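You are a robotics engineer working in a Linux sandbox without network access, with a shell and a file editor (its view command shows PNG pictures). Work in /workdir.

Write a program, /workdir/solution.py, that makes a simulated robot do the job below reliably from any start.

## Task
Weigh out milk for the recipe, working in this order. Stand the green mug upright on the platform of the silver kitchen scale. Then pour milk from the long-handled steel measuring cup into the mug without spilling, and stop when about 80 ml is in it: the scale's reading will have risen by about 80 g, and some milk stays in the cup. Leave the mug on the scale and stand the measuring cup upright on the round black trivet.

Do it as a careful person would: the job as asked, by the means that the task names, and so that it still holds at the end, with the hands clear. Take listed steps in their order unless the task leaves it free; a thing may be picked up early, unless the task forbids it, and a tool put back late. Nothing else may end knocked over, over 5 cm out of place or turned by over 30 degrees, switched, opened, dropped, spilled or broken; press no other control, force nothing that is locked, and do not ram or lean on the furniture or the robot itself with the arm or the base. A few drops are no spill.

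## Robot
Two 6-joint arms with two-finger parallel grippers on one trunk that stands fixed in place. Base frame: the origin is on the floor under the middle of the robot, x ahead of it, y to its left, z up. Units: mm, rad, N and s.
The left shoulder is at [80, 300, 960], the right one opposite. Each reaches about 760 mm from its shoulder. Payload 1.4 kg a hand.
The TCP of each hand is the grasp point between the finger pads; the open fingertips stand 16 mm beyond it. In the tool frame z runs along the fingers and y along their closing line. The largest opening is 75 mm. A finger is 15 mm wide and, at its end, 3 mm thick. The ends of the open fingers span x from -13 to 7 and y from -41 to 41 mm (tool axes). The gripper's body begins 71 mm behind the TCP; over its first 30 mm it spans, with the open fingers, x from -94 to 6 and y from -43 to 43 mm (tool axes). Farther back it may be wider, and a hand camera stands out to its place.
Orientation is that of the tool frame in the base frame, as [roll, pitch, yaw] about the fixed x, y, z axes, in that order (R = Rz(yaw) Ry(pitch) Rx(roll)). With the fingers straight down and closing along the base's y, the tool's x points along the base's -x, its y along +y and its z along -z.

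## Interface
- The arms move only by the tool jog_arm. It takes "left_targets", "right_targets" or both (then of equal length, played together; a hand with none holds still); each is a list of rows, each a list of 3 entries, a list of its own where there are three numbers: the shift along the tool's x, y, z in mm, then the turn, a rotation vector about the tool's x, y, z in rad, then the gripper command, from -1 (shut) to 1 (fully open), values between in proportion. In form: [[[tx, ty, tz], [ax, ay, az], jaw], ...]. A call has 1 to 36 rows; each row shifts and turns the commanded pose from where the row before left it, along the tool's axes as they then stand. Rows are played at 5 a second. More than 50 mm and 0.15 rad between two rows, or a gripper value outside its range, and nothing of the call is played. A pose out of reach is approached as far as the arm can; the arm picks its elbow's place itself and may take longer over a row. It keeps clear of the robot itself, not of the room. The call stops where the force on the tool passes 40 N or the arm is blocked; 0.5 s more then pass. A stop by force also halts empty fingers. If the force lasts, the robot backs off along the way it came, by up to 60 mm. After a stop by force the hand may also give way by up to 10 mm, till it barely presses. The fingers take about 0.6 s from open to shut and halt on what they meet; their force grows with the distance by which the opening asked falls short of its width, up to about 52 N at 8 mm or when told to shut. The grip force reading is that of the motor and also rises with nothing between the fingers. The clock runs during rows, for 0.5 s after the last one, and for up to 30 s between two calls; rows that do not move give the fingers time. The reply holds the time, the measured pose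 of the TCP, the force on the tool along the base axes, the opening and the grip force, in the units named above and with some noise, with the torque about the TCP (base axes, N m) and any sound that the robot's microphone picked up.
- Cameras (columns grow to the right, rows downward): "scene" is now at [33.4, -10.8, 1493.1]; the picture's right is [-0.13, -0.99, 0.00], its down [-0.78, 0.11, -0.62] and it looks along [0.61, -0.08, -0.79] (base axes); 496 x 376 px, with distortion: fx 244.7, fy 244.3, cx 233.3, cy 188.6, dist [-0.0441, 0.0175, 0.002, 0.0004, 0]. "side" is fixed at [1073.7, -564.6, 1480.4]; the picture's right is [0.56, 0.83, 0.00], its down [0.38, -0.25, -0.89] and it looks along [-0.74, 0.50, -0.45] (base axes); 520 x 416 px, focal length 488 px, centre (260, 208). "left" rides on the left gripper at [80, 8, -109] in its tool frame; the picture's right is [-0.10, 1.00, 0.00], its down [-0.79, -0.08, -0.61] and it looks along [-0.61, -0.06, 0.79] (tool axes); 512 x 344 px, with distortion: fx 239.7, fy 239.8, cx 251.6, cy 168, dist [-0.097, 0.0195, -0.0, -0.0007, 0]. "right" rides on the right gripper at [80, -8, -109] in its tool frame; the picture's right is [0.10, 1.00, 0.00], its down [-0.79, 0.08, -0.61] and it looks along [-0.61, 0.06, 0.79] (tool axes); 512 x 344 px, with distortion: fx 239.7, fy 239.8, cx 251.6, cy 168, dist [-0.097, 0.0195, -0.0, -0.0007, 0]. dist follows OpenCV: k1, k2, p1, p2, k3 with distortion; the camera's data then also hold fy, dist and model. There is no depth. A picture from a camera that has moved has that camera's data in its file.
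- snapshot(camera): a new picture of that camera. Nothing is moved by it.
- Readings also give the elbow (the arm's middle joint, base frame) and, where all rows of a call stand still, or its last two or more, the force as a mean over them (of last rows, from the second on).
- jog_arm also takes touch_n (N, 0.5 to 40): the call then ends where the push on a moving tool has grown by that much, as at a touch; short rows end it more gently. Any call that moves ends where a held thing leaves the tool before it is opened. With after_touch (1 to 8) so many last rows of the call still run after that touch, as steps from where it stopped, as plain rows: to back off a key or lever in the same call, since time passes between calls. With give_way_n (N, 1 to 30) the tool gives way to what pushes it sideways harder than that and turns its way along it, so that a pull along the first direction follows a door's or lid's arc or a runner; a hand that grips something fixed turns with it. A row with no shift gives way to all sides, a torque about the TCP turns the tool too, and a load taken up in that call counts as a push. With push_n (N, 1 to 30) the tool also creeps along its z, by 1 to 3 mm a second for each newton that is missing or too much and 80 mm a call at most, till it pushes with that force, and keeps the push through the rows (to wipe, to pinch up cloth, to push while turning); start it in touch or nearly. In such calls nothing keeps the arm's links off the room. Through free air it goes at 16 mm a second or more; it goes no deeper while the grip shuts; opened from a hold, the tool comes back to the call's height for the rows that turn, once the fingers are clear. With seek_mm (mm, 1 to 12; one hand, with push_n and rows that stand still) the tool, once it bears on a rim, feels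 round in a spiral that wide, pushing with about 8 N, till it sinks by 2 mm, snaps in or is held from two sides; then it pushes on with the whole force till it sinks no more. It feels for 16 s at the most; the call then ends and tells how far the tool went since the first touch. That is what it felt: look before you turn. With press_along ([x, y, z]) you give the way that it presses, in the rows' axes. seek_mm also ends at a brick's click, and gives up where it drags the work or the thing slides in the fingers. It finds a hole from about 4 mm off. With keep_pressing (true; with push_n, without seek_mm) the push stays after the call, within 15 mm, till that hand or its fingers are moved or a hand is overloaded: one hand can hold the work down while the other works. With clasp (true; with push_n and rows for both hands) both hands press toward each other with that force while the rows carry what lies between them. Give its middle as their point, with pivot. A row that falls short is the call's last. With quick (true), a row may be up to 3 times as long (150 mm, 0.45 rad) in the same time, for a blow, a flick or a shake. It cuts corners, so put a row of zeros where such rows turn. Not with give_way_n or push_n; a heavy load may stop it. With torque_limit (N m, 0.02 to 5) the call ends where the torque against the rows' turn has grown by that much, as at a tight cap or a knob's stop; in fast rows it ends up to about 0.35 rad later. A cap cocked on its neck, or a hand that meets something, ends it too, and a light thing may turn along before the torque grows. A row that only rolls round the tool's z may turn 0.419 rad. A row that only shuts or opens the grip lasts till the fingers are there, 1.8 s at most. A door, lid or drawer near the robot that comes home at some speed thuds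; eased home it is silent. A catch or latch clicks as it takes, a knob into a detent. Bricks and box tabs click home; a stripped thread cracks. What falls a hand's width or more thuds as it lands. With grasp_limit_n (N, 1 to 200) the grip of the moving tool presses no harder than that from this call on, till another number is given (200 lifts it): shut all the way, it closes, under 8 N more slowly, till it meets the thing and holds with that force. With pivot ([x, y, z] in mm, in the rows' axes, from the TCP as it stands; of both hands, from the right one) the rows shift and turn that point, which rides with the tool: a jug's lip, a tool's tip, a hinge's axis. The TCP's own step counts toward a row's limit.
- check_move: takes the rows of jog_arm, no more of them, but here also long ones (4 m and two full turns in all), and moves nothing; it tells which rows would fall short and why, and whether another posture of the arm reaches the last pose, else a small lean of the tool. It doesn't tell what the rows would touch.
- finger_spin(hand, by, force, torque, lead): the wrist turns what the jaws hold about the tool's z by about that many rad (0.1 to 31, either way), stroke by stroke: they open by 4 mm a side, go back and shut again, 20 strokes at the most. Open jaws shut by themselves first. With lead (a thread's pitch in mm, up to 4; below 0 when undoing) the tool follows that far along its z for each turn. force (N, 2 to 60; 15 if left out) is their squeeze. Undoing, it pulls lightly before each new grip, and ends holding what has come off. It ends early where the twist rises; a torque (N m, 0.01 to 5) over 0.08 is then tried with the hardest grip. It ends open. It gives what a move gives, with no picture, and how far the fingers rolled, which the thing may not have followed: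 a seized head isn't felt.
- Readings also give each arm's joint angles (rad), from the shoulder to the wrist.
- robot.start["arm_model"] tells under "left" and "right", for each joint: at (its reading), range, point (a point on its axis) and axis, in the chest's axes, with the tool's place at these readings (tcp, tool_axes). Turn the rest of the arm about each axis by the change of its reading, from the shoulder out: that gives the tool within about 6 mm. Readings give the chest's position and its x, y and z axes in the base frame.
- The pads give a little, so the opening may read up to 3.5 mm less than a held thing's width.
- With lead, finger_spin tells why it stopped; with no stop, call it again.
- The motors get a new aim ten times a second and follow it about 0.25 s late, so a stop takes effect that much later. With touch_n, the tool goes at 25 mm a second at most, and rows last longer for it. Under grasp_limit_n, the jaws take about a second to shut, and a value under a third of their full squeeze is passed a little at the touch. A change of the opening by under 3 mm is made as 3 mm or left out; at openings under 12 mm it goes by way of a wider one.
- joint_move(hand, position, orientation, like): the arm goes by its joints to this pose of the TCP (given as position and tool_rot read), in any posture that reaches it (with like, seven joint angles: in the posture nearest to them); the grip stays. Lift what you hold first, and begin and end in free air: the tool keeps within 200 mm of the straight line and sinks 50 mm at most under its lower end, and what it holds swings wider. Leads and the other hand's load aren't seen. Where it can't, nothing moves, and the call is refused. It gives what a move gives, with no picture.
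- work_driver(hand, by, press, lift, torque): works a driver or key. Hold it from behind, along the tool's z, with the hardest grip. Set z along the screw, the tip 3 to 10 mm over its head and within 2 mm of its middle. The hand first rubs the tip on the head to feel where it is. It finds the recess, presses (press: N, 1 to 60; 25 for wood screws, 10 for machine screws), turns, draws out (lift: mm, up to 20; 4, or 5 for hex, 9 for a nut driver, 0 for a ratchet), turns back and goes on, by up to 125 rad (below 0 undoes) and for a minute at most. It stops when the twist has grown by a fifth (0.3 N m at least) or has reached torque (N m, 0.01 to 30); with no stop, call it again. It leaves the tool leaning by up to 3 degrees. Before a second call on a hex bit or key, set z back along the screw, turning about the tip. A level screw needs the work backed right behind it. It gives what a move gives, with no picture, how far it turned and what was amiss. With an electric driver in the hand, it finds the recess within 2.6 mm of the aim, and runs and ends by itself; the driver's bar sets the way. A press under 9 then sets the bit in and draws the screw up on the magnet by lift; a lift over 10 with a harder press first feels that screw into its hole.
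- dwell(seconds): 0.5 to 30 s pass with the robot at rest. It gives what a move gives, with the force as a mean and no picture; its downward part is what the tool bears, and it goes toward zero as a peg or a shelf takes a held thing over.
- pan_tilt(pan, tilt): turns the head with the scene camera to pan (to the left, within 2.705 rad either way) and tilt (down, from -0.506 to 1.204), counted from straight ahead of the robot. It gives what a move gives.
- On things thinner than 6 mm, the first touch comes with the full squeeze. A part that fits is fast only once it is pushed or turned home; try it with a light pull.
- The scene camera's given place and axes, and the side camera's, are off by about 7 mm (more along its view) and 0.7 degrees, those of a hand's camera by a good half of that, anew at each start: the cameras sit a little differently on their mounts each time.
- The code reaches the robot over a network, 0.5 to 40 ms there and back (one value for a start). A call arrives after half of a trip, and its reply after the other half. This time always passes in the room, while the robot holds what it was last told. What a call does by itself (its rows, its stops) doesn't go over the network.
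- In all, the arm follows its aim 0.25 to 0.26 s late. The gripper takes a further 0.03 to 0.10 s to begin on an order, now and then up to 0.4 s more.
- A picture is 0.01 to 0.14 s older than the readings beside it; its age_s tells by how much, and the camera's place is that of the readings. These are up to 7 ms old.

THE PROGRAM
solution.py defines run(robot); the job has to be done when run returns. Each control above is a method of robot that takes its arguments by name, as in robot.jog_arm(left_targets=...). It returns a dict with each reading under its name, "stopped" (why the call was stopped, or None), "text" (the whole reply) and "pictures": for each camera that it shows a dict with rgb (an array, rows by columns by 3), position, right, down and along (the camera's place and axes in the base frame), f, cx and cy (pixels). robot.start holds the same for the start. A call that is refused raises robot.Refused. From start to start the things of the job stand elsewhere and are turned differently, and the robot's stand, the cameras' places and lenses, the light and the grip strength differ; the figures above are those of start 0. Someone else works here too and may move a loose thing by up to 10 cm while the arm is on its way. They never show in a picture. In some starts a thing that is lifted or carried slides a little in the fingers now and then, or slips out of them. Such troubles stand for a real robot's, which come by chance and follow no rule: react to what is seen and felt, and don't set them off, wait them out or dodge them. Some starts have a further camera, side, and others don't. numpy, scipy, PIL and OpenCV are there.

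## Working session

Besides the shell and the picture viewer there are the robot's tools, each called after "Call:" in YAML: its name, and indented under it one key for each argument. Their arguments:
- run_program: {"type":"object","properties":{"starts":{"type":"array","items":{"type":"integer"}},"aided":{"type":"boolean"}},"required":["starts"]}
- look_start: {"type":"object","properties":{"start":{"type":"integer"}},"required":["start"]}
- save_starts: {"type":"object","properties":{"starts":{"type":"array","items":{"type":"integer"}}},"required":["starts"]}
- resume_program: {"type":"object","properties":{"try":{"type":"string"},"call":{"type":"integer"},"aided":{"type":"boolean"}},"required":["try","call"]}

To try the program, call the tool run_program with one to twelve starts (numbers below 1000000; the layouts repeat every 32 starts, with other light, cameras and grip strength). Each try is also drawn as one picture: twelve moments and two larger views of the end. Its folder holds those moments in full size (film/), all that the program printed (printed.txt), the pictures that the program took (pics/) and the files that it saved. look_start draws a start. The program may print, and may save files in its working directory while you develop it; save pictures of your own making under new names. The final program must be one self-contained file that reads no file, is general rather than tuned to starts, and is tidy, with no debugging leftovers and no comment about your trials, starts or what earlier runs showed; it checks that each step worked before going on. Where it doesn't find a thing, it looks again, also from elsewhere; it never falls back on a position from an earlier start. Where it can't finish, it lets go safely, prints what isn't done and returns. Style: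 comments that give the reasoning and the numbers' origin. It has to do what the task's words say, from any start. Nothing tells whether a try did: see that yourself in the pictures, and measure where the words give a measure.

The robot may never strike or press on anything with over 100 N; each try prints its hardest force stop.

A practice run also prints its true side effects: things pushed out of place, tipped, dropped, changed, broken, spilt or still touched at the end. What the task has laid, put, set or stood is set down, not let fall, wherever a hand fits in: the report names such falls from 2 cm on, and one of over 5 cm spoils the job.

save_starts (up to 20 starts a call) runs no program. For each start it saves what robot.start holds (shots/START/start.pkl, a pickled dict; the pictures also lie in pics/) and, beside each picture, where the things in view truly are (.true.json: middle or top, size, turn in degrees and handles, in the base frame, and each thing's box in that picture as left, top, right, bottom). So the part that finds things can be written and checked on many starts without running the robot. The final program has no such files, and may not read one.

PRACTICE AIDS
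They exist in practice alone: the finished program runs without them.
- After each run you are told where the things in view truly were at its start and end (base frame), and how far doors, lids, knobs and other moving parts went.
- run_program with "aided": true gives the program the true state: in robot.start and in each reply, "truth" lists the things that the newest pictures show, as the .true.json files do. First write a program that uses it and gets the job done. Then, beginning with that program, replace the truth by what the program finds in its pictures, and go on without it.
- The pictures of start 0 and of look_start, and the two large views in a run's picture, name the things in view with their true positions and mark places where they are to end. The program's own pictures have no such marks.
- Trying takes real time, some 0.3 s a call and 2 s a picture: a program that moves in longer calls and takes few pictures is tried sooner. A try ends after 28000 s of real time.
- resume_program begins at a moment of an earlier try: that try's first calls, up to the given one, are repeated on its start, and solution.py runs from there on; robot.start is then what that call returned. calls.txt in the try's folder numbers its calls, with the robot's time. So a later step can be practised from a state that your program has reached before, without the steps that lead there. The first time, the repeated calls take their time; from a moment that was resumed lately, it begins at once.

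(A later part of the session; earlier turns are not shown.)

```bash
cd /workdir && ls && wc -l src/*.py && cat build.sh && cat src/p1_geom.py
```

```text
__pycache__
build.sh
dev
pics
runs
shots
solution.py
src
src_bak1
src_bak2
src_bak3
start0
   70 src/exp1.py
  128 src/exp2.py
    9 src/exp3.py
   35 src/expA.py
   38 src/expB.py
   38 src/expC.py
   23 src/expD.py
   20 src/expE.py
   22 src/expF.py
    9 src/expG.py
  268 src/p1_geom.py
  285 src/p2_arm.py
  226 src/p3_find.py
   43 src/p3b_read.py
  578 src/p4_job.py
  277 src/p4_old.py
 2069 total
#!/bin/sh
# usage: build.sh main.py [nodev]
cat src/p1_geom.py src/p2_arm.py src/p3_find.py src/p3b_read.py "$1" > solution.py
[ -z "$2" ] && cat dev/rec.py >> solution.py
python3 -m py_compile solution.py
import itertools

import cv2
import numpy as np
from scipy.optimize import least_squares, minimize
from scipy.spatial.transform import Rotation

UP = np.array([0.0, 0.0, 1.0])


def turn(vector):
    return Rotation.from_rotvec(vector).as_matrix()


def turn_of(matrix):
    return Rotation.from_matrix(matrix).as_rotvec()


def unit(vectors):
    return vectors / (np.linalg.norm(vectors, axis=-1, keepdims=True) + 1e-12)


def heading(degrees):
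    a = np.radians(degrees)
    return np.stack([np.cos(a), np.sin(a), np.zeros_like(a)], -1)


def bearing(vector):
    return float(np.degrees(np.arctan2(vector[1], vector[0])))


def wrap(degrees):
    return (degrees + 180.0) % 360.0 - 180.0


def at_height(point, z):
    return np.array([point[0], point[1], z], float)


def apart(a, b):
    return float(np.hypot(a[0] - b[0], a[1] - b[1]))


def tool(yaw, tilt, roll):
    """Tool axes: the fingers lean by `tilt` from straight down toward the bearing `yaw`, then roll."""
    yaw, tilt, roll = np.radians([yaw, tilt, roll])
    return turn(UP * yaw) @ turn([0, -tilt, 0]) @ np.diag([-1.0, 1.0, -1.0]) @ turn(UP * roll)


def grid(*axes):
    return np.stack(np.meshgrid(*axes, indexing="ij"), -1).reshape(-1, len(axes))


def span(half, step):
    n = int(round(half / step))
    return np.arange(-n, n + 1) * float(step)


class View:
    """One picture with its camera."""

    def __init__(self, picture):
        self.rgb = np.asarray(picture["rgb"])
        self.grey = cv2.cvtColor(self.rgb, cv2.COLOR_RGB2GRAY).astype(np.float32)
        self.free = np.ones(self.grey.shape, np.float32)
        self.place = np.array(picture["position"], float)
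        axes = np.array([picture["right"], picture["down"], picture["along"]], float).T
        self.axes = Rotation.from_matrix(axes).as_matrix()
        self.focal = np.array([picture["f"], picture.get("fy", picture["f"])], float)
        self.middle = np.array([picture["cx"], picture["cy"]], float)
        self.dist = np.array(picture.get("dist", np.zeros(5)), float)

    def project(self, points):
        local = (points - self.place) @ self.axes
        depth = np.maximum(local[..., 2], 1e-3)
        x, y = local[..., 0] / depth, local[..., 1] / depth
        k1, k2, p1, p2, k3 = self.dist
        r2 = np.minimum(x * x + y * y, 3.0)
        gain = 1 + r2 * (k1 + r2 * (k2 + r2 * k3))
        x, y = np.clip(x, -9, 9), np.clip(y, -9, 9)
        u = x * gain + 2 * p1 * x * y + p2 * (r2 + 2 * x * x)
        v = y * gain + 2 * p2 * x * y + p1 * (r2 + 2 * y * y)
        return np.stack([u, v], -1) * self.focal + self.middle

    def rays(self, pixels):
        (fx, fy), (cx, cy) = self.focal, self.middle
        matrix = np.array([[fx, 0, cx], [0, fy, cy], [0, 0, 1]])
        flat = cv2.undistortPoints(np.array(pixels, float).reshape(-1, 1, 2), matrix, self.dist)[:, 0]
        rays = np.c_[flat, np.ones(len(flat))] @ self.axes.T
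        return rays / np.linalg.norm(rays, axis=1, keepdims=True)

    def on_level(self, pixels, z):
        rays = self.rays(pixels)
        return self.place + rays * ((z - self.place[2]) / rays[:, 2:])

    def swing(self, rotation, about):
        self.place = about + rotation @ (self.place - about)
        self.axes = rotation @ self.axes

    def hide(self, points, margin):
        points = points[(points - self.place) @ self.axes[:, 2] > 5]
        if len(points):
            hull = cv2.convexHull(np.int32(self.project(points)))
            cv2.fillConvexPoly(self.free, hull, 0.0)
            cv2.polylines(self.free, [hull], True, 0.0, 2 * margin)


def sample(image, pixels):
    """The image's values at these pixels, of any array shape; zero outside it."""
    flat = np.float32(pixels).reshape(-1, 2)
    count = len(flat)
    flat = np.pad(flat, ((0, -count % 1024), (0, 0))).reshape(-1, 1024, 2)
    values = cv2.remap(image, flat, None, cv2.INTER_LINEAR)
    return values.reshape(-1, *image.shape[2:])[:count].reshape(pixels.shape[:-1] + image.shape[2:])


FIN = np.array([[5, 16, 3], [-7, 16, 3], [-23, -9, 8], [-43, -28, 15], [-94, -47, 23], [-94, -62, 23],
                [10, -62, 23], [10, -47, 23]], float)
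RAIL = grid([-94.0, 6.0], [-44.0, 44.0], [-83.0, -62.0])
WRIST = grid([-45.0, 45.0], [-45.0, 45.0], [-300.0, -62.0])
CAMERA = grid([0.0, 100.0], [-25.0, 25.0], [-135.0, -85.0])


def gripper_parts(gap):
    parts = [RAIL]
    for side in (-1, 1):
        inner = np.c_[FIN[:, 0], np.full(len(FIN), side * gap / 2), FIN[:, 1]]
        parts.append(np.vstack([inner, inner + np.outer(FIN[:, 2], [0, side, 0])]))
    return parts


def line_segments(view):
    """Straight edges in the picture: the normal of each one's plane of sight, its middle ray and its length."""
    big = cv2.resize(np.uint8(view.grey), None, fx=2, fy=2, interpolation=cv2.INTER_CUBIC)
    found = cv2.createLineSegmentDetector(cv2.LSD_REFINE_STD, 0.6).detect(big)[0]
    ends = np.zeros((0, 2, 2)) if found is None else found.reshape(-1, 2, 2) / 2 - 0.25
    length = np.linalg.norm(ends[:, 0] - ends[:, 1], axis=1)
    keep = length > 9
    if keep.sum() < 20:
        return None
    ends, length = ends[keep], length[keep]
    keep = sample(view.free, ends.mean(1)) > 0.5
    a, b = view.rays(ends[keep, 0]), view.rays(ends[keep, 1])
    normal, middle = np.cross(a, b), a + b
    return (normal / np.linalg.norm(normal, axis=1, keepdims=True),
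            middle / np.linalg.norm(middle, axis=1, keepdims=True), length[keep])


def square_up(view):
    """The small turn of the camera that makes the room's edges run along its three axes."""
    segments = line_segments(view)
    if segments is None:
        return None
    normal, middle, length = segments

    def skew(turns):
        axes = np.swapaxes(turn(turns), -1, -2)
        return (normal @ axes) / np.sqrt(np.maximum(1 - (middle @ axes) ** 2, 0.02))

    turns = np.radians(grid(*[span(8, 1)] * 3))
    votes = np.exp(-0.5 * (np.abs(skew(turns)).min(-1) / 0.02) ** 2) @ np.minimum(length, 40)
    best = turns[votes.argmax()]
    sigma = np.hypot(0.25 / length, 0.002)
    rows = np.arange(len(length))
    for gate in (6, 4, 3):
        error = np.abs(skew(best))
        axis = error.argmin(1)
        used = (error[rows, axis] < gate * sigma + 0.005) & (np.sort(error, 1)[:, 1] > 0.05)
        fit = least_squares(lambda w: np.r_[(skew(w)[rows, axis] / sigma)[used], w / 0.05], best,
                            loss="cauchy")
        best = fit.x
    spread = np.sqrt(np.linalg.eigvalsh(np.linalg.inv(fit.jac.T @ fit.jac)).max())
    return best, spread, int(used.sum())


def ring(radius, count=72):
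    return radius * heading(np.arange(count) * 360.0 / count)


def slopes(image, blur):
    smooth = cv2.GaussianBlur(image, (0, 0), blur)
    return np.dstack([cv2.Sobel(smooth, cv2.CV_32F, 1, 0), cv2.Sobel(smooth, cv2.CV_32F, 0, 1)]) / 8


def climb(score, start, step):
    start = np.array(start, float)
    simplex = np.vstack([start, start + np.diag(np.broadcast_to(step, start.shape))])
    best = minimize(lambda x: -score(x), start, method="Nelder-Mead",
                    options=dict(initial_simplex=simplex, xatol=0.1, fatol=1e-3))
    return best.x, -best.fun


class Outline:
    """Edges of a thing, as points about its reference point with the edge's direction and its outward side."""

    def __init__(self, image, points, outward, along=None, either=False):
        self.image, self.points, self.either = np.float32(image), points, either
        self.outward = np.broadcast_to(outward, points.shape)
        self.along = np.cross(UP, self.outward) if along is None else np.broadcast_to(along, points.shape)

    def scorer(self, view, near, blur):
        """A function that counts, for each place of the thing, the points with an edge and the points in sight."""
        gradient = slopes(self.image, blur) * blur
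        pixels = view.project(near + self.points)
        normal = (view.project(near + self.points + unit(self.along)) - pixels)[:, ::-1] * [1, -1]
        side = np.sum(normal * (view.project(near + self.points + unit(self.outward)) - pixels), 1, keepdims=True)
        normal = unit(normal) * np.sign(side)

        def count(points):
            at = view.project(points)
            slope, seen = sample(gradient, at), sample(view.free, at)
            fall = -np.sum(slope * normal, -1)
            if self.either:
                square = np.sum(slope * slope, -1) + 1e-6
                found = np.tanh(np.sqrt(square)) * (2 * fall * fall / square - 1)
            else:
                found = np.tanh(fall)
            return np.sum(found * seen, -1), seen.sum(-1)
        return count


def fit_outlines(view, outlines, guess, reach, rise, step=3.0, blurs=(3.0, 2.0, 1.0), hinges=()):
    """Slide the outlines by up to `reach` sideways and `rise` in height, and turn them a little about the axes
    listed in `hinges`, to where the picture has these edges. Gives the place, the turn and the share found."""
    every = np.vstack([outline.points for outline in outlines])
    centre = every.mean(0)

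    def scorer(near, blur):
        counts = [outline.scorer(view, near, blur) for outline in outlines]

        def score(places, rotation=np.eye(3)):
            found, seen = np.sum([count(places[..., None, :] + centre + (outline.points - centre) @ rotation.T)
                                  for count, outline in zip(counts, outlines)], 0)
            return found / np.maximum(seen, 0.6 * len(every))
        return score

    places = guess + grid(span(reach, step), span(reach, step), span(rise, step))
    coarse = scorer(guess, blurs[0])
    scores = np.concatenate([coarse(part) for part in np.array_split(places, len(places) // 2000 + 1)])
    # Turns are counted in hundredths of a radian, which move an outline about as much as a millimetre does.
    hinges = np.reshape(hinges, (-1, 3)) / 100
    state = np.r_[places[scores.argmax()], np.zeros(len(hinges))]
    free = (np.arange(len(state)) != 2) | (rise > 0)
    for blur in blurs[1:]:
        score = scorer(state[:3], blur)

        def trial(values):
            state[free] = values
            return score(state[:3], turn(state[3:] @ hinges)) - 1e-4 * state[3:] @ state[3:]
        state[free], quality = climb(trial, state[free], 2.0)
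    rotation = turn(state[3:] @ hinges)
    return state[:3] + centre - rotation @ centre, rotation, quality


FINGER_EDGES = ((np.array([[7, 0, 14.5], [7, 2.5, 14.5]]), [0, 0, 1], 4),
                (np.array([[7, 2.5, 14.5], [7, 7, -12], [7, 22, -50]]), [0, 1, 0], 12),
                (np.array([[-5.5, 0, 15.5], [-17.5, 0, 0], [-35, 0, -28]]), [0, -1, 0], 8))


def fit_fingers(view, place, axes, gap):
    """Where the TCP is by the dark outline of the two fingers."""
    edges = []
    for (corners, outward, count), side in itertools.product(FINGER_EDGES, (-1, 1)):
        for a, b in zip(corners, corners[1:]):
            edges += [np.array([point + [0, gap / 2, 0], outward, b - a]) * [1, side, 1] @ axes.T
                      for point in np.linspace(a, b, count + 2)[1:-1]]
    outline = Outline(-1.5 * shade(view), *np.swapaxes(edges, 0, 1))
    return fit_outlines(view, [outline], place, 13.5, 13.5, step=1.5, blurs=(2.0, 1.2, 0.8))
```

```bash
cd /workdir && cat src/p2_arm.py
```

```text
class Trouble(Exception):
    """A step that could not be done."""


NO_LOAD = 0.0, np.zeros(3)


class Arm:
    """One arm, steered in its true pose: its readings plus the errors that its camera has shown."""

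    REAL = [0, 1, 3, 4, 5, 6]
    FRICTION = np.radians([0.15, 0.45, 0.45, 0.4, 0.2, 0.3])
    SAG = np.radians([0.0, 0.1, 0.0, -0.1, 0.0, 0.0])
    STIFFNESS = 1000 * np.array([80.0, 70.0, 60.0, 12.0, 10.0, 10.0])
    DOUBT = np.r_[np.radians([1.0, 1.0, 1.5, 2.0, 2.0, 2.0]), 6.0, 6.0, 6.0] ** 2
    LEVER = 200.0

    def __init__(self, robot, name):
        self.robot, self.name = robot, name
        model, chest = robot.start["arm_model"][name], np.array(robot.start["chest position"], float)
        self.at, self.limits, axes, points = (np.array(model[key], float)[self.REAL]
                                              for key in ("at", "range", "axis", "point"))
        self.axes, self.points = axes / np.linalg.norm(axes, axis=1, keepdims=True), points + chest
        self.cross = np.cross(np.eye(3), self.axes[:, None])
        self.tip = chest + model["tcp"], Rotation.from_matrix(np.transpose(model["tool_axes"])).as_matrix()
        self.error = np.zeros(9)
        self.jaw = 1.0
        self.load, self.held, self.source, self.way_out = NO_LOAD, None, None, None
        self.sagging = False
        self.read(robot.start)
        self.give_in()
        self.seat, self.seat_quality = np.zeros(3), 0.6
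        if name in robot.start.get("pictures", {}):
            self.seat_camera(robot.start["pictures"][name])

    def read(self, reply):
        self.joints = np.array(reply[self.name + "_joint angles"], float)[self.REAL]
        self.gap = reply[self.name + "_finger_gap"]

    def give_in(self):
        self.goal, self.lead = self.joints.copy(), -self.bend(self.joints)
        self.told = self.joints.copy()

    def chain(self, joints):
        """Place, axes and Jacobian of the tool for these joint angles."""
        rotation, shift, axes, points = np.eye(3), np.zeros(3), [], []
        for angle, axis, point, cross in zip(joints - self.at, self.axes, self.points, self.cross):
            axes.append(rotation @ axis)
            points.append(rotation @ point + shift)
            rotation = rotation @ (np.eye(3) + np.sin(angle) * cross + (1 - np.cos(angle)) * cross @ cross)
            shift = points[-1] - rotation @ point
        place = rotation @ self.tip[0] + shift
        return place, rotation @ self.tip[1], np.c_[np.cross(axes, place - points), self.LEVER * np.array(axes)].T

    def bend(self, joints):
        """How far beyond these joint angles the springy joints have to be told to go, to bear the load."""
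        weight, centre = self.load
        _, axes, jacobian = self.chain(joints)
        wrench = np.r_[weight * UP, np.cross(axes @ centre, weight * UP) / self.LEVER]
        return self.SAG + wrench @ jacobian / self.STIFFNESS

    def pose(self, joints=None):
        place, axes, _ = self.chain((self.joints if joints is None else joints) + self.error[:6])
        return place + self.error[6:], axes

    def natural(self, point):
        """The bearing of a point from the shoulder."""
        return bearing(point - self.points[0])

    def miss(self, joints, place, axes):
        now, now_axes, jacobian = self.chain(joints + self.error[:6])
        return np.r_[place - now - self.error[6:], self.LEVER * turn_of(axes @ now_axes.T)], jacobian

    def bounds(self, margin):
        low, high = self.limits[:, 0] + margin, self.limits[:, 1] - margin
        # Short of a straight elbow the arm keeps its stiffness along its length.
        low[2] = 0.4
        return low, high

    def seed(self, place):
        return np.array([np.radians(self.natural(place)) * self.axes[0, 2], 0.3, 1.6, 0.3, 1.57, 0.0])

    def solve(self, place, axes, seed=None, margin=0.03):
        """Joint readings that bring the tool to this true pose, or None."""
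        joints = self.seed(place) if seed is None else seed
        for _ in range(40):
            miss, jacobian = self.miss(joints, place, axes)
            if np.linalg.norm(miss) < 0.1:
                return joints
            step = np.linalg.solve(jacobian.T @ jacobian + 25 * np.eye(6), jacobian.T @ miss)
            joints = np.clip(joints + step * min(1.0, 0.5 / np.abs(step).max()), *self.bounds(margin))
        return None

    def reach(self, place, axes, seed):
        """Like solve, but at a joint's limit the tool may be turned by up to 7 degrees from what was asked."""
        joints = self.solve(place, axes, seed, margin=0.015)
        if joints is None:
            weights = np.repeat([1.0, 0.05], 3)
            fit = least_squares(lambda q: weights * self.miss(q, place, axes)[0], np.clip(seed, *self.bounds(0.02)),
                                bounds=self.bounds(0.015))
            dbg("slack", self.name, fit.fun)
            if np.linalg.norm(fit.fun) > 0.05 * self.LEVER * np.radians(7):
                raise Trouble("the %s arm cannot reach %s" % (self.name, np.round(place)))
            joints = fit.x
        return joints

    def order(self, control, **arguments):
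        """Call one of the robot's controls. Gives why it stopped or was refused, else None."""
        try:
            reply = control(**arguments)
        except self.robot.Refused as refusal:
            return str(refusal)
        self.read(reply)
        return reply["stopped"] or ("out of reach" if "out of reach" in reply["text"] else None)

    def hop(self, joints):
        self.told, (place, axes, _) = joints, self.chain(joints)
        return self.order(self.robot.joint_move, hand=self.name, position=place.tolist(),
                          orientation=Rotation.from_matrix(axes).as_euler("xyz").tolist(),
                          like=np.insert(joints, 2, 0.0).tolist())

    def jog(self, steps):
        rows, (place, axes, _) = [], self.chain(self.told)
        for self.told, self.jaw in steps:
            ahead, ahead_axes, _ = self.chain(self.told)
            rows.append([(axes.T @ (ahead - place)).tolist(), turn_of(axes.T @ ahead_axes).tolist(), self.jaw])
            place, axes = ahead, ahead_axes
        stop = self.order(self.robot.jog_arm, **{self.name + "_targets": rows})
        if stop and "blocked" in stop:
            borne = self.chain(self.told - self.bend(self.told))[0]
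            dbg("sag", self.chain(self.joints)[0] - borne)
            if np.linalg.norm(self.chain(self.joints)[0] - borne) < 35:
                self.sagging = True
                return self.hop(self.told)
        return stop

    def send(self, commands, gap=None):
        gaps = np.linspace(37.5 * (self.jaw + 1), 37.5 * (self.jaw + 1) if gap is None else gap, len(commands) + 1)[1:]
        steps, strides, last = [], [], self.told
        for joints, opening in zip(commands, gaps):
            joints = np.clip(joints + self.bend(joints), *(self.limits + [0.005, -0.005]).T)
            step = self.chain(joints)[2] @ (joints - last)
            strides.append(stride(step[:3], step[3:] / self.LEVER))
            parts = 1 + int(strides[-1] / 42)
            jaw = -1.0 if opening < 12 else float(opening / 37.5 - 1)
            steps += [(between, jaw) for between in np.linspace(last, joints, parts + 1)[1:]]
            last = joints
        if self.sagging and gap is None and max(strides) < 11:
            stops = (self.hop(joints) for joints, _ in steps)
        else:
            stops = (self.jog(steps[first:first + 36]) for first in range(0, len(steps), 36))
        for stop in filter(None, stops):
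            self.give_in()
            raise Trouble("the %s arm was stopped: %s" % (self.name, stop))

    def follow(self, path, gap=None):
        commands, mark = [], self.joints.copy()
        for joints in path:
            moving = np.abs(joints - mark) > 0.004
            self.lead = np.where(moving, self.FRICTION * np.sign(joints - mark), self.lead)
            mark = np.where(moving, joints, mark)
            commands.append(joints + self.lead)
        self.goal = path[-1]
        self.send(commands, gap)

    def line(self, place, axes=None, pace=20.0, pivot=np.zeros(3), least=1, gap=None):
        """Straight to a pose, easing in and out; `pace` is the longest step in mm a row."""
        start, start_axes = self.pose(self.goal)
        axes = start_axes if axes is None else axes
        twist = turn_of(axes @ start_axes.T)
        a, b = start + start_axes @ pivot, place + axes @ pivot
        path = [self.goal]
        for part in eased(stride(place - start, twist) / pace, least):
            now = turn(twist * part) @ start_axes
            path.append(self.reach(a + (b - a) * part - now @ pivot, now, path[-1]))
        self.follow(path[1:], gap)

    def shift(self, vector, pace=20.0):
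        self.line(self.pose(self.goal)[0] + vector, pace=pace)

    def swing(self, place, axes, gap=None):
        """To a pose through free air, each joint at an even pace."""
        change = self.reach(place, axes, self.seed(place)) - self.goal
        speeds = [self.chain(self.goal + change * part)[2] @ change for part in np.linspace(0, 1, 7)]
        rows = max(max(np.linalg.norm(v[:3]) / 32, np.linalg.norm(v[3:]) / self.LEVER / 0.11) for v in speeds)
        self.follow([self.goal + change * part for part in eased(rows)], gap)

    def settle(self, within=2.0, tries=5):
        for _ in range(tries):
            miss = self.goal - self.joints
            off = self.chain(self.joints)[2] @ miss
            if np.linalg.norm(off[:3]) < within and np.linalg.norm(off[3:]) < 1.5 * within:
                break
            way = np.where(np.abs(miss) > 0.0015, np.sign(miss), 0.0)
            further = way * np.maximum(way * self.lead + 0.6 * np.abs(miss), 0.5 * self.FRICTION)
            self.lead = np.clip(np.where(way == 0, self.lead, further), -0.03, 0.03)
            self.send([self.goal + self.lead])

    def rise(self, height):
        """Up by the shoulder joint alone, which works also at the edge of the reach."""
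        if height > 0:
            change = np.eye(6)[1] * height / self.chain(self.goal)[2][2, 1]
            self.follow([self.goal + change * part for part in eased(height / 12)])

    def lag(self):
        """How far the tool is above its goal."""
        return self.pose()[0][2] - self.pose(self.goal)[0][2]

    def set_down(self, place, axes):
        self.line(place + 2 * UP, axes, pace=5)
        dbg("low", self.pose()[0] - place)
        self.load, self.sagging = NO_LOAD, False
        for depth in range(5, 45, 6):
            self.line(place - depth * UP, axes, pace=4)
            dbg("down", depth, self.pose()[0] - place)
            if self.lag() > 3:
                return self.line(self.pose()[0])
        raise Trouble("nothing bears what the %s hand sets down" % self.name)

    def grip(self, gap, rows):
        self.send([self.goal + self.lead] * rows, gap)

    def shut_gently(self):
        self.jaw = -1.0
        for limit in (42, 200):
            self.order(self.robot.jog_arm, grasp_limit_n=limit, **{self.name + "_targets": [[[0, 0, 0], [0, 0, 0], -1]] * 4})

    def learn(self, twist=np.zeros(3), shift=None):
        """Take in that the tool truly lies turned and shifted by so much from where it was thought to be."""
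        jacobian = np.c_[self.chain(self.joints + self.error[:6])[2], np.eye(6, 3)]
        miss = np.r_[np.zeros(3) if shift is None else shift, self.LEVER * twist]
        if shift is None:
            jacobian, miss = jacobian[3:], miss[3:]
        gain = self.DOUBT[:, None] * jacobian.T
        self.error += gain @ np.linalg.solve(jacobian @ gain + 0.05 * np.eye(len(miss)), miss)

    def bulk(self):
        """The hand and what it holds, as corners of convex pieces."""
        place, axes = self.pose()
        parts = [place + part @ axes.T for part in gripper_parts(self.gap) + [WRIST, CAMERA]]
        if self.held is not None:
            parts.append(place + axes @ self.held + np.vstack([ring(42, 12), ring(42, 12) + 55 * UP]))
        return parts

    def seat_camera(self, picture):
        if self.gap > 30 and self.seat_quality < 0.9:
            place, axes, _ = self.chain(self.joints)
            found, _, quality = fit_fingers(View(picture), place, axes, self.gap)
            dbg("seat", self.name[0], axes.T @ (place - found), "%.2f" % quality)
            if quality > self.seat_quality:
                self.seat, self.seat_quality = axes.T @ (place - found), quality

    def mount(self, picture):
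        view = View(picture)
        (read, read_axes, _), (place, axes) = self.chain(self.joints), self.pose()
        view.swing(axes @ read_axes.T, read)
        view.place += place - read + axes @ self.seat
        for part in gripper_parts(self.gap):
            view.hide(place + part @ axes.T, 8)
        return view

    def look(self, square=True, avoid=()):
        picture = self.picture = self.robot.snapshot(camera=self.name)["pictures"][self.name]
        self.seat_camera(picture)
        if square:
            view = self.mount(picture)
            for points in avoid:
                view.hide(points, 10)
            fit = square_up(view)
            dbg(" sq", self.name[0], None if fit is None else "%s %.2f %d" % (np.degrees(fit[0]), np.degrees(fit[1]), fit[2]))
            if fit is not None and fit[1] < 0.01:
                self.learn(twist=fit[0])
        return self.mount(picture)


def stride(shift, twist):
    return max(np.linalg.norm(shift), 300 * np.linalg.norm(twist))


def eased(steps, least=1):
    """Fractions of a move along a half cosine, whose fastest step is 1/steps of the way."""
    count = max(least, int(np.ceil(np.pi / 2 * steps)))
    return (1 - np.cos(np.pi * np.arange(1, count + 1) / count)) / 2
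```

```bash
cd /workdir && cat src/p3_find.py
```

```text
COUNTER = 900.0
MUG_RADIUS, MUG_HEIGHT = 39.0, 95.0
CUP_RADIUS, CUP_HEIGHT = 38.5, 51.0
CUP_FOOT, TAPER = 36.0, 0.02
SCALE_HALF, SCALE_TOP = np.array([110.0, 85.0]), 918.0


def shade(view):
    return np.sqrt(view.grey) / 0.6


def greenness(view):
    colours = view.rgb / np.median(view.rgb[::4, ::4] / (view.grey[::4, ::4, None] + 1.0), (0, 1))
    red, green, blue = np.moveaxis(np.float32(colours), -1, 0)
    return (green - (red + blue) / 2) * 110 / np.median(view.grey)


def fit_mug(view, base, reach, rise, lean=np.eye(3), loose=False):
    """The middle of the mug's base, by the edges of its green wall and white mouth; if `loose`, also its lean."""
    green, light = greenness(view) / 5, shade(view)
    for _ in range(2):
        eye = (view.place - base) @ lean
        edge = np.degrees(np.arccos(min(0.95, MUG_RADIUS / np.hypot(*eye[:2]))))
        near, far, sides = (heading(bearing(eye) + angles) @ lean.T for angles in (
            np.linspace(-0.8, 0.8, 20) * edge, np.linspace(100, 260, 20), np.repeat([-edge, edge], 16)))
        up = lean @ UP
        levels = np.tile(np.linspace(10, MUG_HEIGHT - 6, 16), 2)[:, None] * up
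        outlines = [Outline(green, MUG_RADIUS * sides + levels, sides, up),
                    Outline(green, (MUG_RADIUS - 1) * near + MUG_HEIGHT * up, up, np.cross(up, near)),
                    Outline(green, (MUG_RADIUS - 2) * near, -up, np.cross(up, near))]
        if eye[2] > MUG_HEIGHT + 15:
            outlines.append(Outline(light, (MUG_RADIUS - 1) * far + MUG_HEIGHT * up, far, np.cross(up, far)))
        base, more, quality = fit_outlines(view, outlines, base, reach, rise, step=max(2.0, max(reach, rise) / 10),
                                           hinges=lean.T[:2] if loose else ())
        lean, reach, rise = more @ lean, min(reach, 4), min(rise, 4)
    return base, lean, quality


def fit_standing_mug(view, base, lean, reach):
    """The mug standing upright or, as with one side up on the scale, leaning by about 17 degrees."""
    upright = lean[2, 2] > 0.99
    fit = fit_mug(view, base, reach, min(reach, 24), lean, loose=not upright)
    if upright and quality_of(fit) < 0.66:
        leans = [turn(0.3 * way) for way in ring(1.0, 8)]
        other = max((fit_mug(view, base + 56 * UP - 47 * lean[:, 2], reach, min(reach, 24), lean, loose=True)
                     for lean in leans), key=quality_of)
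        if other[1][2, 2] < 0.98 and quality_of(other) > quality_of(fit) + 0.1:
            return other
    return fit


def lying(middle, mouth):
    """Base and lean of a mug that lies with its mouth toward this bearing."""
    return middle - MUG_HEIGHT / 2 * heading(mouth), turn(np.pi / 2 * heading(mouth + 90))


def lies(lean):
    return abs(lean[2, 2]) < 0.4


def fit_lying_mug(view, near):
    poses = (lying(at_height(near, COUNTER + MUG_RADIUS), mouth) for mouth in range(0, 360, 20))
    return max((fit_mug(view, base, 36, 0, lean, loose=True) for base, lean in poses), key=quality_of)


def fit_cup(view, guess, reach, rise):
    circle = ring(CUP_RADIUS)
    return fit_outlines(view, [Outline(shade(view), circle + CUP_HEIGHT * UP, circle)], guess, reach, rise)


def fit_held_cup(view, base, lean, reach):
    """The middle of the cup's base, seen from below: by its dark outline, two sides and the base's far half."""
    dark, up, eye = -shade(view), lean @ UP, (view.place - base) @ lean
    edge = np.degrees(np.arccos(CUP_FOOT / np.hypot(*eye[:2])))
    circle, sides = (heading(bearing(eye) + angles) @ lean.T for angles in (
        np.linspace(edge + 5, 355 - edge, 32), np.repeat([-edge, edge], 14)))
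    levels = np.tile(np.linspace(5, 42, 14), 2)[:, None]
    outlines = [Outline(dark, (CUP_FOOT - 0.7) * circle, circle - up, np.cross(up, circle)),
                Outline(dark, (CUP_FOOT + TAPER * levels) * sides + levels * up, sides, up)]
    return fit_outlines(view, outlines, base, reach, reach, step=min(3.0, reach / 4), blurs=(2.0, 1.4, 1.0))


def rounded_box(half, radius, step=7.0):
    points, outward = [], []
    for side in range(4):
        normal, along = heading(90.0 * side), heading(90.0 * side + 90)
        out, wide = half[side % 2], half[1 - side % 2] - radius
        for normals, places in ((np.tile(normal, (len(span(wide, step)), 1)), span(wide, step)),
                                (heading(90.0 * side + np.array([22.0, 45.0, 68.0])), np.full(3, wide))):
            points.append((out - radius) * normal + places[:, None] * along + radius * normals)
            outward.append(normals)
    return np.vstack(points), np.vstack(outward)


TRIVET_RADIUS, TRIVET_TOP = 90.0, 918.0
BEARINGS = np.arange(-180.0, 180.0, 5)
WORKTOP = grid(np.arange(300.0, 790.0, 6), np.arange(-650.0, 560.0, 6), [COUNTER])


def near(point, reach):
    return at_height(point, COUNTER) + grid(span(reach, 6), span(reach, 6), [0.0])


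def mean_over(view, image, places, spots):
    """For each place, the image's mean over these spots about it; unseen spots count as the image's median."""
    at = view.project(places[:, None] + spots)
    seen = sample(view.free, at)
    return np.mean(sample(np.float32(image), at) * seen + np.median(image) * (1 - seen), -1)


def quality_of(fit):
    return fit[-1]


def peaks(places, scores, count=4, spacing=50.0):
    found = []
    while len(found) < count and np.isfinite(scores.max()):
        found.append(places[scores.argmax()])
        scores = np.where(np.linalg.norm(places - found[-1], axis=1) < spacing, -np.inf, scores)
    return found


def find_mug(view, places=WORKTOP):
    green = np.clip(greenness(view) / 20, 0, 1)
    toward = unit((view.place - places) * [1, 1, 0])
    frames = np.stack([toward, np.cross(UP, toward), np.broadcast_to(UP, toward.shape)], 1)
    levels = np.array([20.0, 50.0, 80.0])[:, None, None] * UP
    wall = (MUG_RADIUS * heading(span(50, 25)) + levels).reshape(-1, 3)
    around = np.vstack([(ring(54, 4)[1::2] + levels).reshape(-1, 3), ring(20, 4) + MUG_HEIGHT * UP, [[56, 0, 0]]])
    scores = mean_over(view, green, places, wall @ frames) - mean_over(view, green, places, around @ frames)
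    return max((fit_mug(view, place, 10, 0) for place in peaks(places, scores, 2)), key=quality_of)


def mug_handle(view, base):
    """For each of BEARINGS, how much green outside the mug's wall a handle that points there would cover."""
    green = np.clip(greenness(view) / 15, 0, 1) - 0.35
    body = np.zeros(green.shape, np.float32)
    hull = cv2.convexHull(np.int32(view.project(mug_points(base, 2.0)).round()))
    cv2.fillConvexPoly(body, hull, 1.0)
    arc = np.radians(span(75, 10))
    loops = base + heading(BEARINGS)[:, None] * (38 + 34 * np.cos(arc))[:, None] + (52 + 30 * np.sin(arc))[:, None] * UP
    return sample(green * (1 - body) * view.free, view.project(loops)).sum(1)


def mug_points(base, margin=0.0, lean=np.eye(3)):
    circle = ring(MUG_RADIUS + margin, 24)
    return base + np.vstack([circle - margin * UP, circle + (MUG_HEIGHT + margin) * UP]) @ lean.T


def fit_trivet(view, base, reach, rise):
    circle = ring(TRIVET_RADIUS)
    levels = np.where(circle @ (base - view.place) > 0, 17.0, 4.0)[:, None] * UP
    return fit_outlines(view, [Outline(-shade(view), circle + levels, circle)], base, reach, rise, blurs=(2.0, 1.2))


def find_trivet(view, places=WORKTOP, rise=0):
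    light = np.log(view.grey + 10)
    top = (TRIVET_TOP - COUNTER) * UP
    inside = np.max([mean_over(view, light, places, part + top) for part in ring(70, 20).reshape(4, 5, 3)], 0)
    around = np.array([mean_over(view, light, places, part) for part in ring(108, 24).reshape(6, 4, 3)])
    scores = np.sort(around, 0)[1:4].mean(0) - inside
    fits = [fit_trivet(view, place, 15 + rise, rise) for place in peaks(places, scores, 4, 90)]
    return max(fits, key=quality_of)


def find_cup(view, places=WORKTOP):
    light = np.log(view.grey + 30)
    top = CUP_HEIGHT * UP
    inside = np.vstack([ring(10, 3), ring(24, 9)]) + top
    scores = mean_over(view, light, places, inside) - mean_over(view, light, places, ring(50, 16) + top)
    fits = []
    for place in peaks(places, scores, 6):
        base, _, rim = fit_cup(view, place, 9, 0)
        handle, ridge = cup_handle(view, base)
        fits.append((base, handle, rim * ridge))
    return max(fits, key=quality_of)


DISPLAY, DISPLAY_HALF = np.array([-86.0, 0.0, 0.0]), np.array([12.0, 30.0])
BUTTON, BUTTON_RADIUS = np.array([-86.0, -55.0, 1.0]), 9.0


def fit_scale(view, middle, yaw, reach, rise):
    axes, light, circle = turn(UP * np.radians(yaw)).T, shade(view) * 1.5, ring(BUTTON_RADIUS, 24)
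    (edge, out), (frame, beside) = rounded_box(SCALE_HALF, 16), rounded_box(DISPLAY_HALF, 2, 6.0)
    outlines = [Outline(light, edge @ axes, out @ axes, either=True),
                Outline(light, (DISPLAY + frame) @ axes, beside @ axes, either=True),
                Outline(-light, (BUTTON + circle) @ axes, circle @ axes)]
    middle, more, quality = fit_outlines(view, outlines, middle, reach, rise, blurs=(2.0, 1.5, 1.0), hinges=[UP])
    return middle, yaw + bearing(more[:, 0]), quality


def display_tint(view, middles, yaw=0.0):
    """How much greener the display's place is than the steel beside it."""
    green, axes = np.clip(greenness(view), -20, 20), turn(UP * np.radians(yaw)).T
    inside = grid([-7.0, 0.0, 7.0], [-25.0, -21.0, 21.0, 25.0], [0.0])
    beside = np.vstack([grid([22.0, 40.0], span(60, 20), [0.0]), grid([-6.0, 6.0], [-74.0, 45.0, 65.0], [0.0])])
    return (mean_over(view, green, middles, (DISPLAY + inside) @ axes)
            - mean_over(view, green, middles, (DISPLAY + beside) @ axes))


def find_scale(view, places=WORKTOP):
    light = np.log(view.grey + 10)
    grain = np.abs(cv2.GaussianBlur(light, (0, 0), 0.7) - cv2.medianBlur(light, 5))
    grain = np.log(cv2.GaussianBlur(grain, (0, 0), 1.5) + 0.003)
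    places = places + (SCALE_TOP - COUNTER) * UP
    inside = grid(np.linspace(-55, 90, 5), span(64, 32), [0.0])
    around = np.array([mean_over(view, grain, places, side)
                       for side in np.array_split(rounded_box(SCALE_HALF + 8, 16, 30.0)[0], 4)])
    scores = np.sort(around, 0)[:2].mean(0) - mean_over(view, grain, places, inside)
    scores += np.clip(display_tint(view, places), 0, 10) / 20
    middle, yaw, quality = fit_scale(view, places[scores.argmax()], 0.0, 15, 0)
    return middle, yaw, quality * np.clip(display_tint(view, middle[None], yaw)[0] / 5, 0, 1)


def cup_handle(view, base):
    """The bearing of the cup's handle: the spoke at the rim's height that stands out most from both its sides."""
    yaws = np.arange(-180.0, 180.0, 1.5)
    spokes = base + CUP_HEIGHT * UP + heading(yaws)[:, None] * np.arange(48.0, 122.0, 4)[:, None]
    left, middle, right = (sample(shade(view), view.project(spokes + side * heading(yaws + 90)[:, None]))
                           for side in (14, 0, -14))
    ridge = np.maximum(np.minimum(middle - left, middle - right), np.minimum(left - middle, right - middle))
    scores = np.tanh(ridge / 2).mean(1)
    return yaws[scores.argmax()], scores.max()
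```

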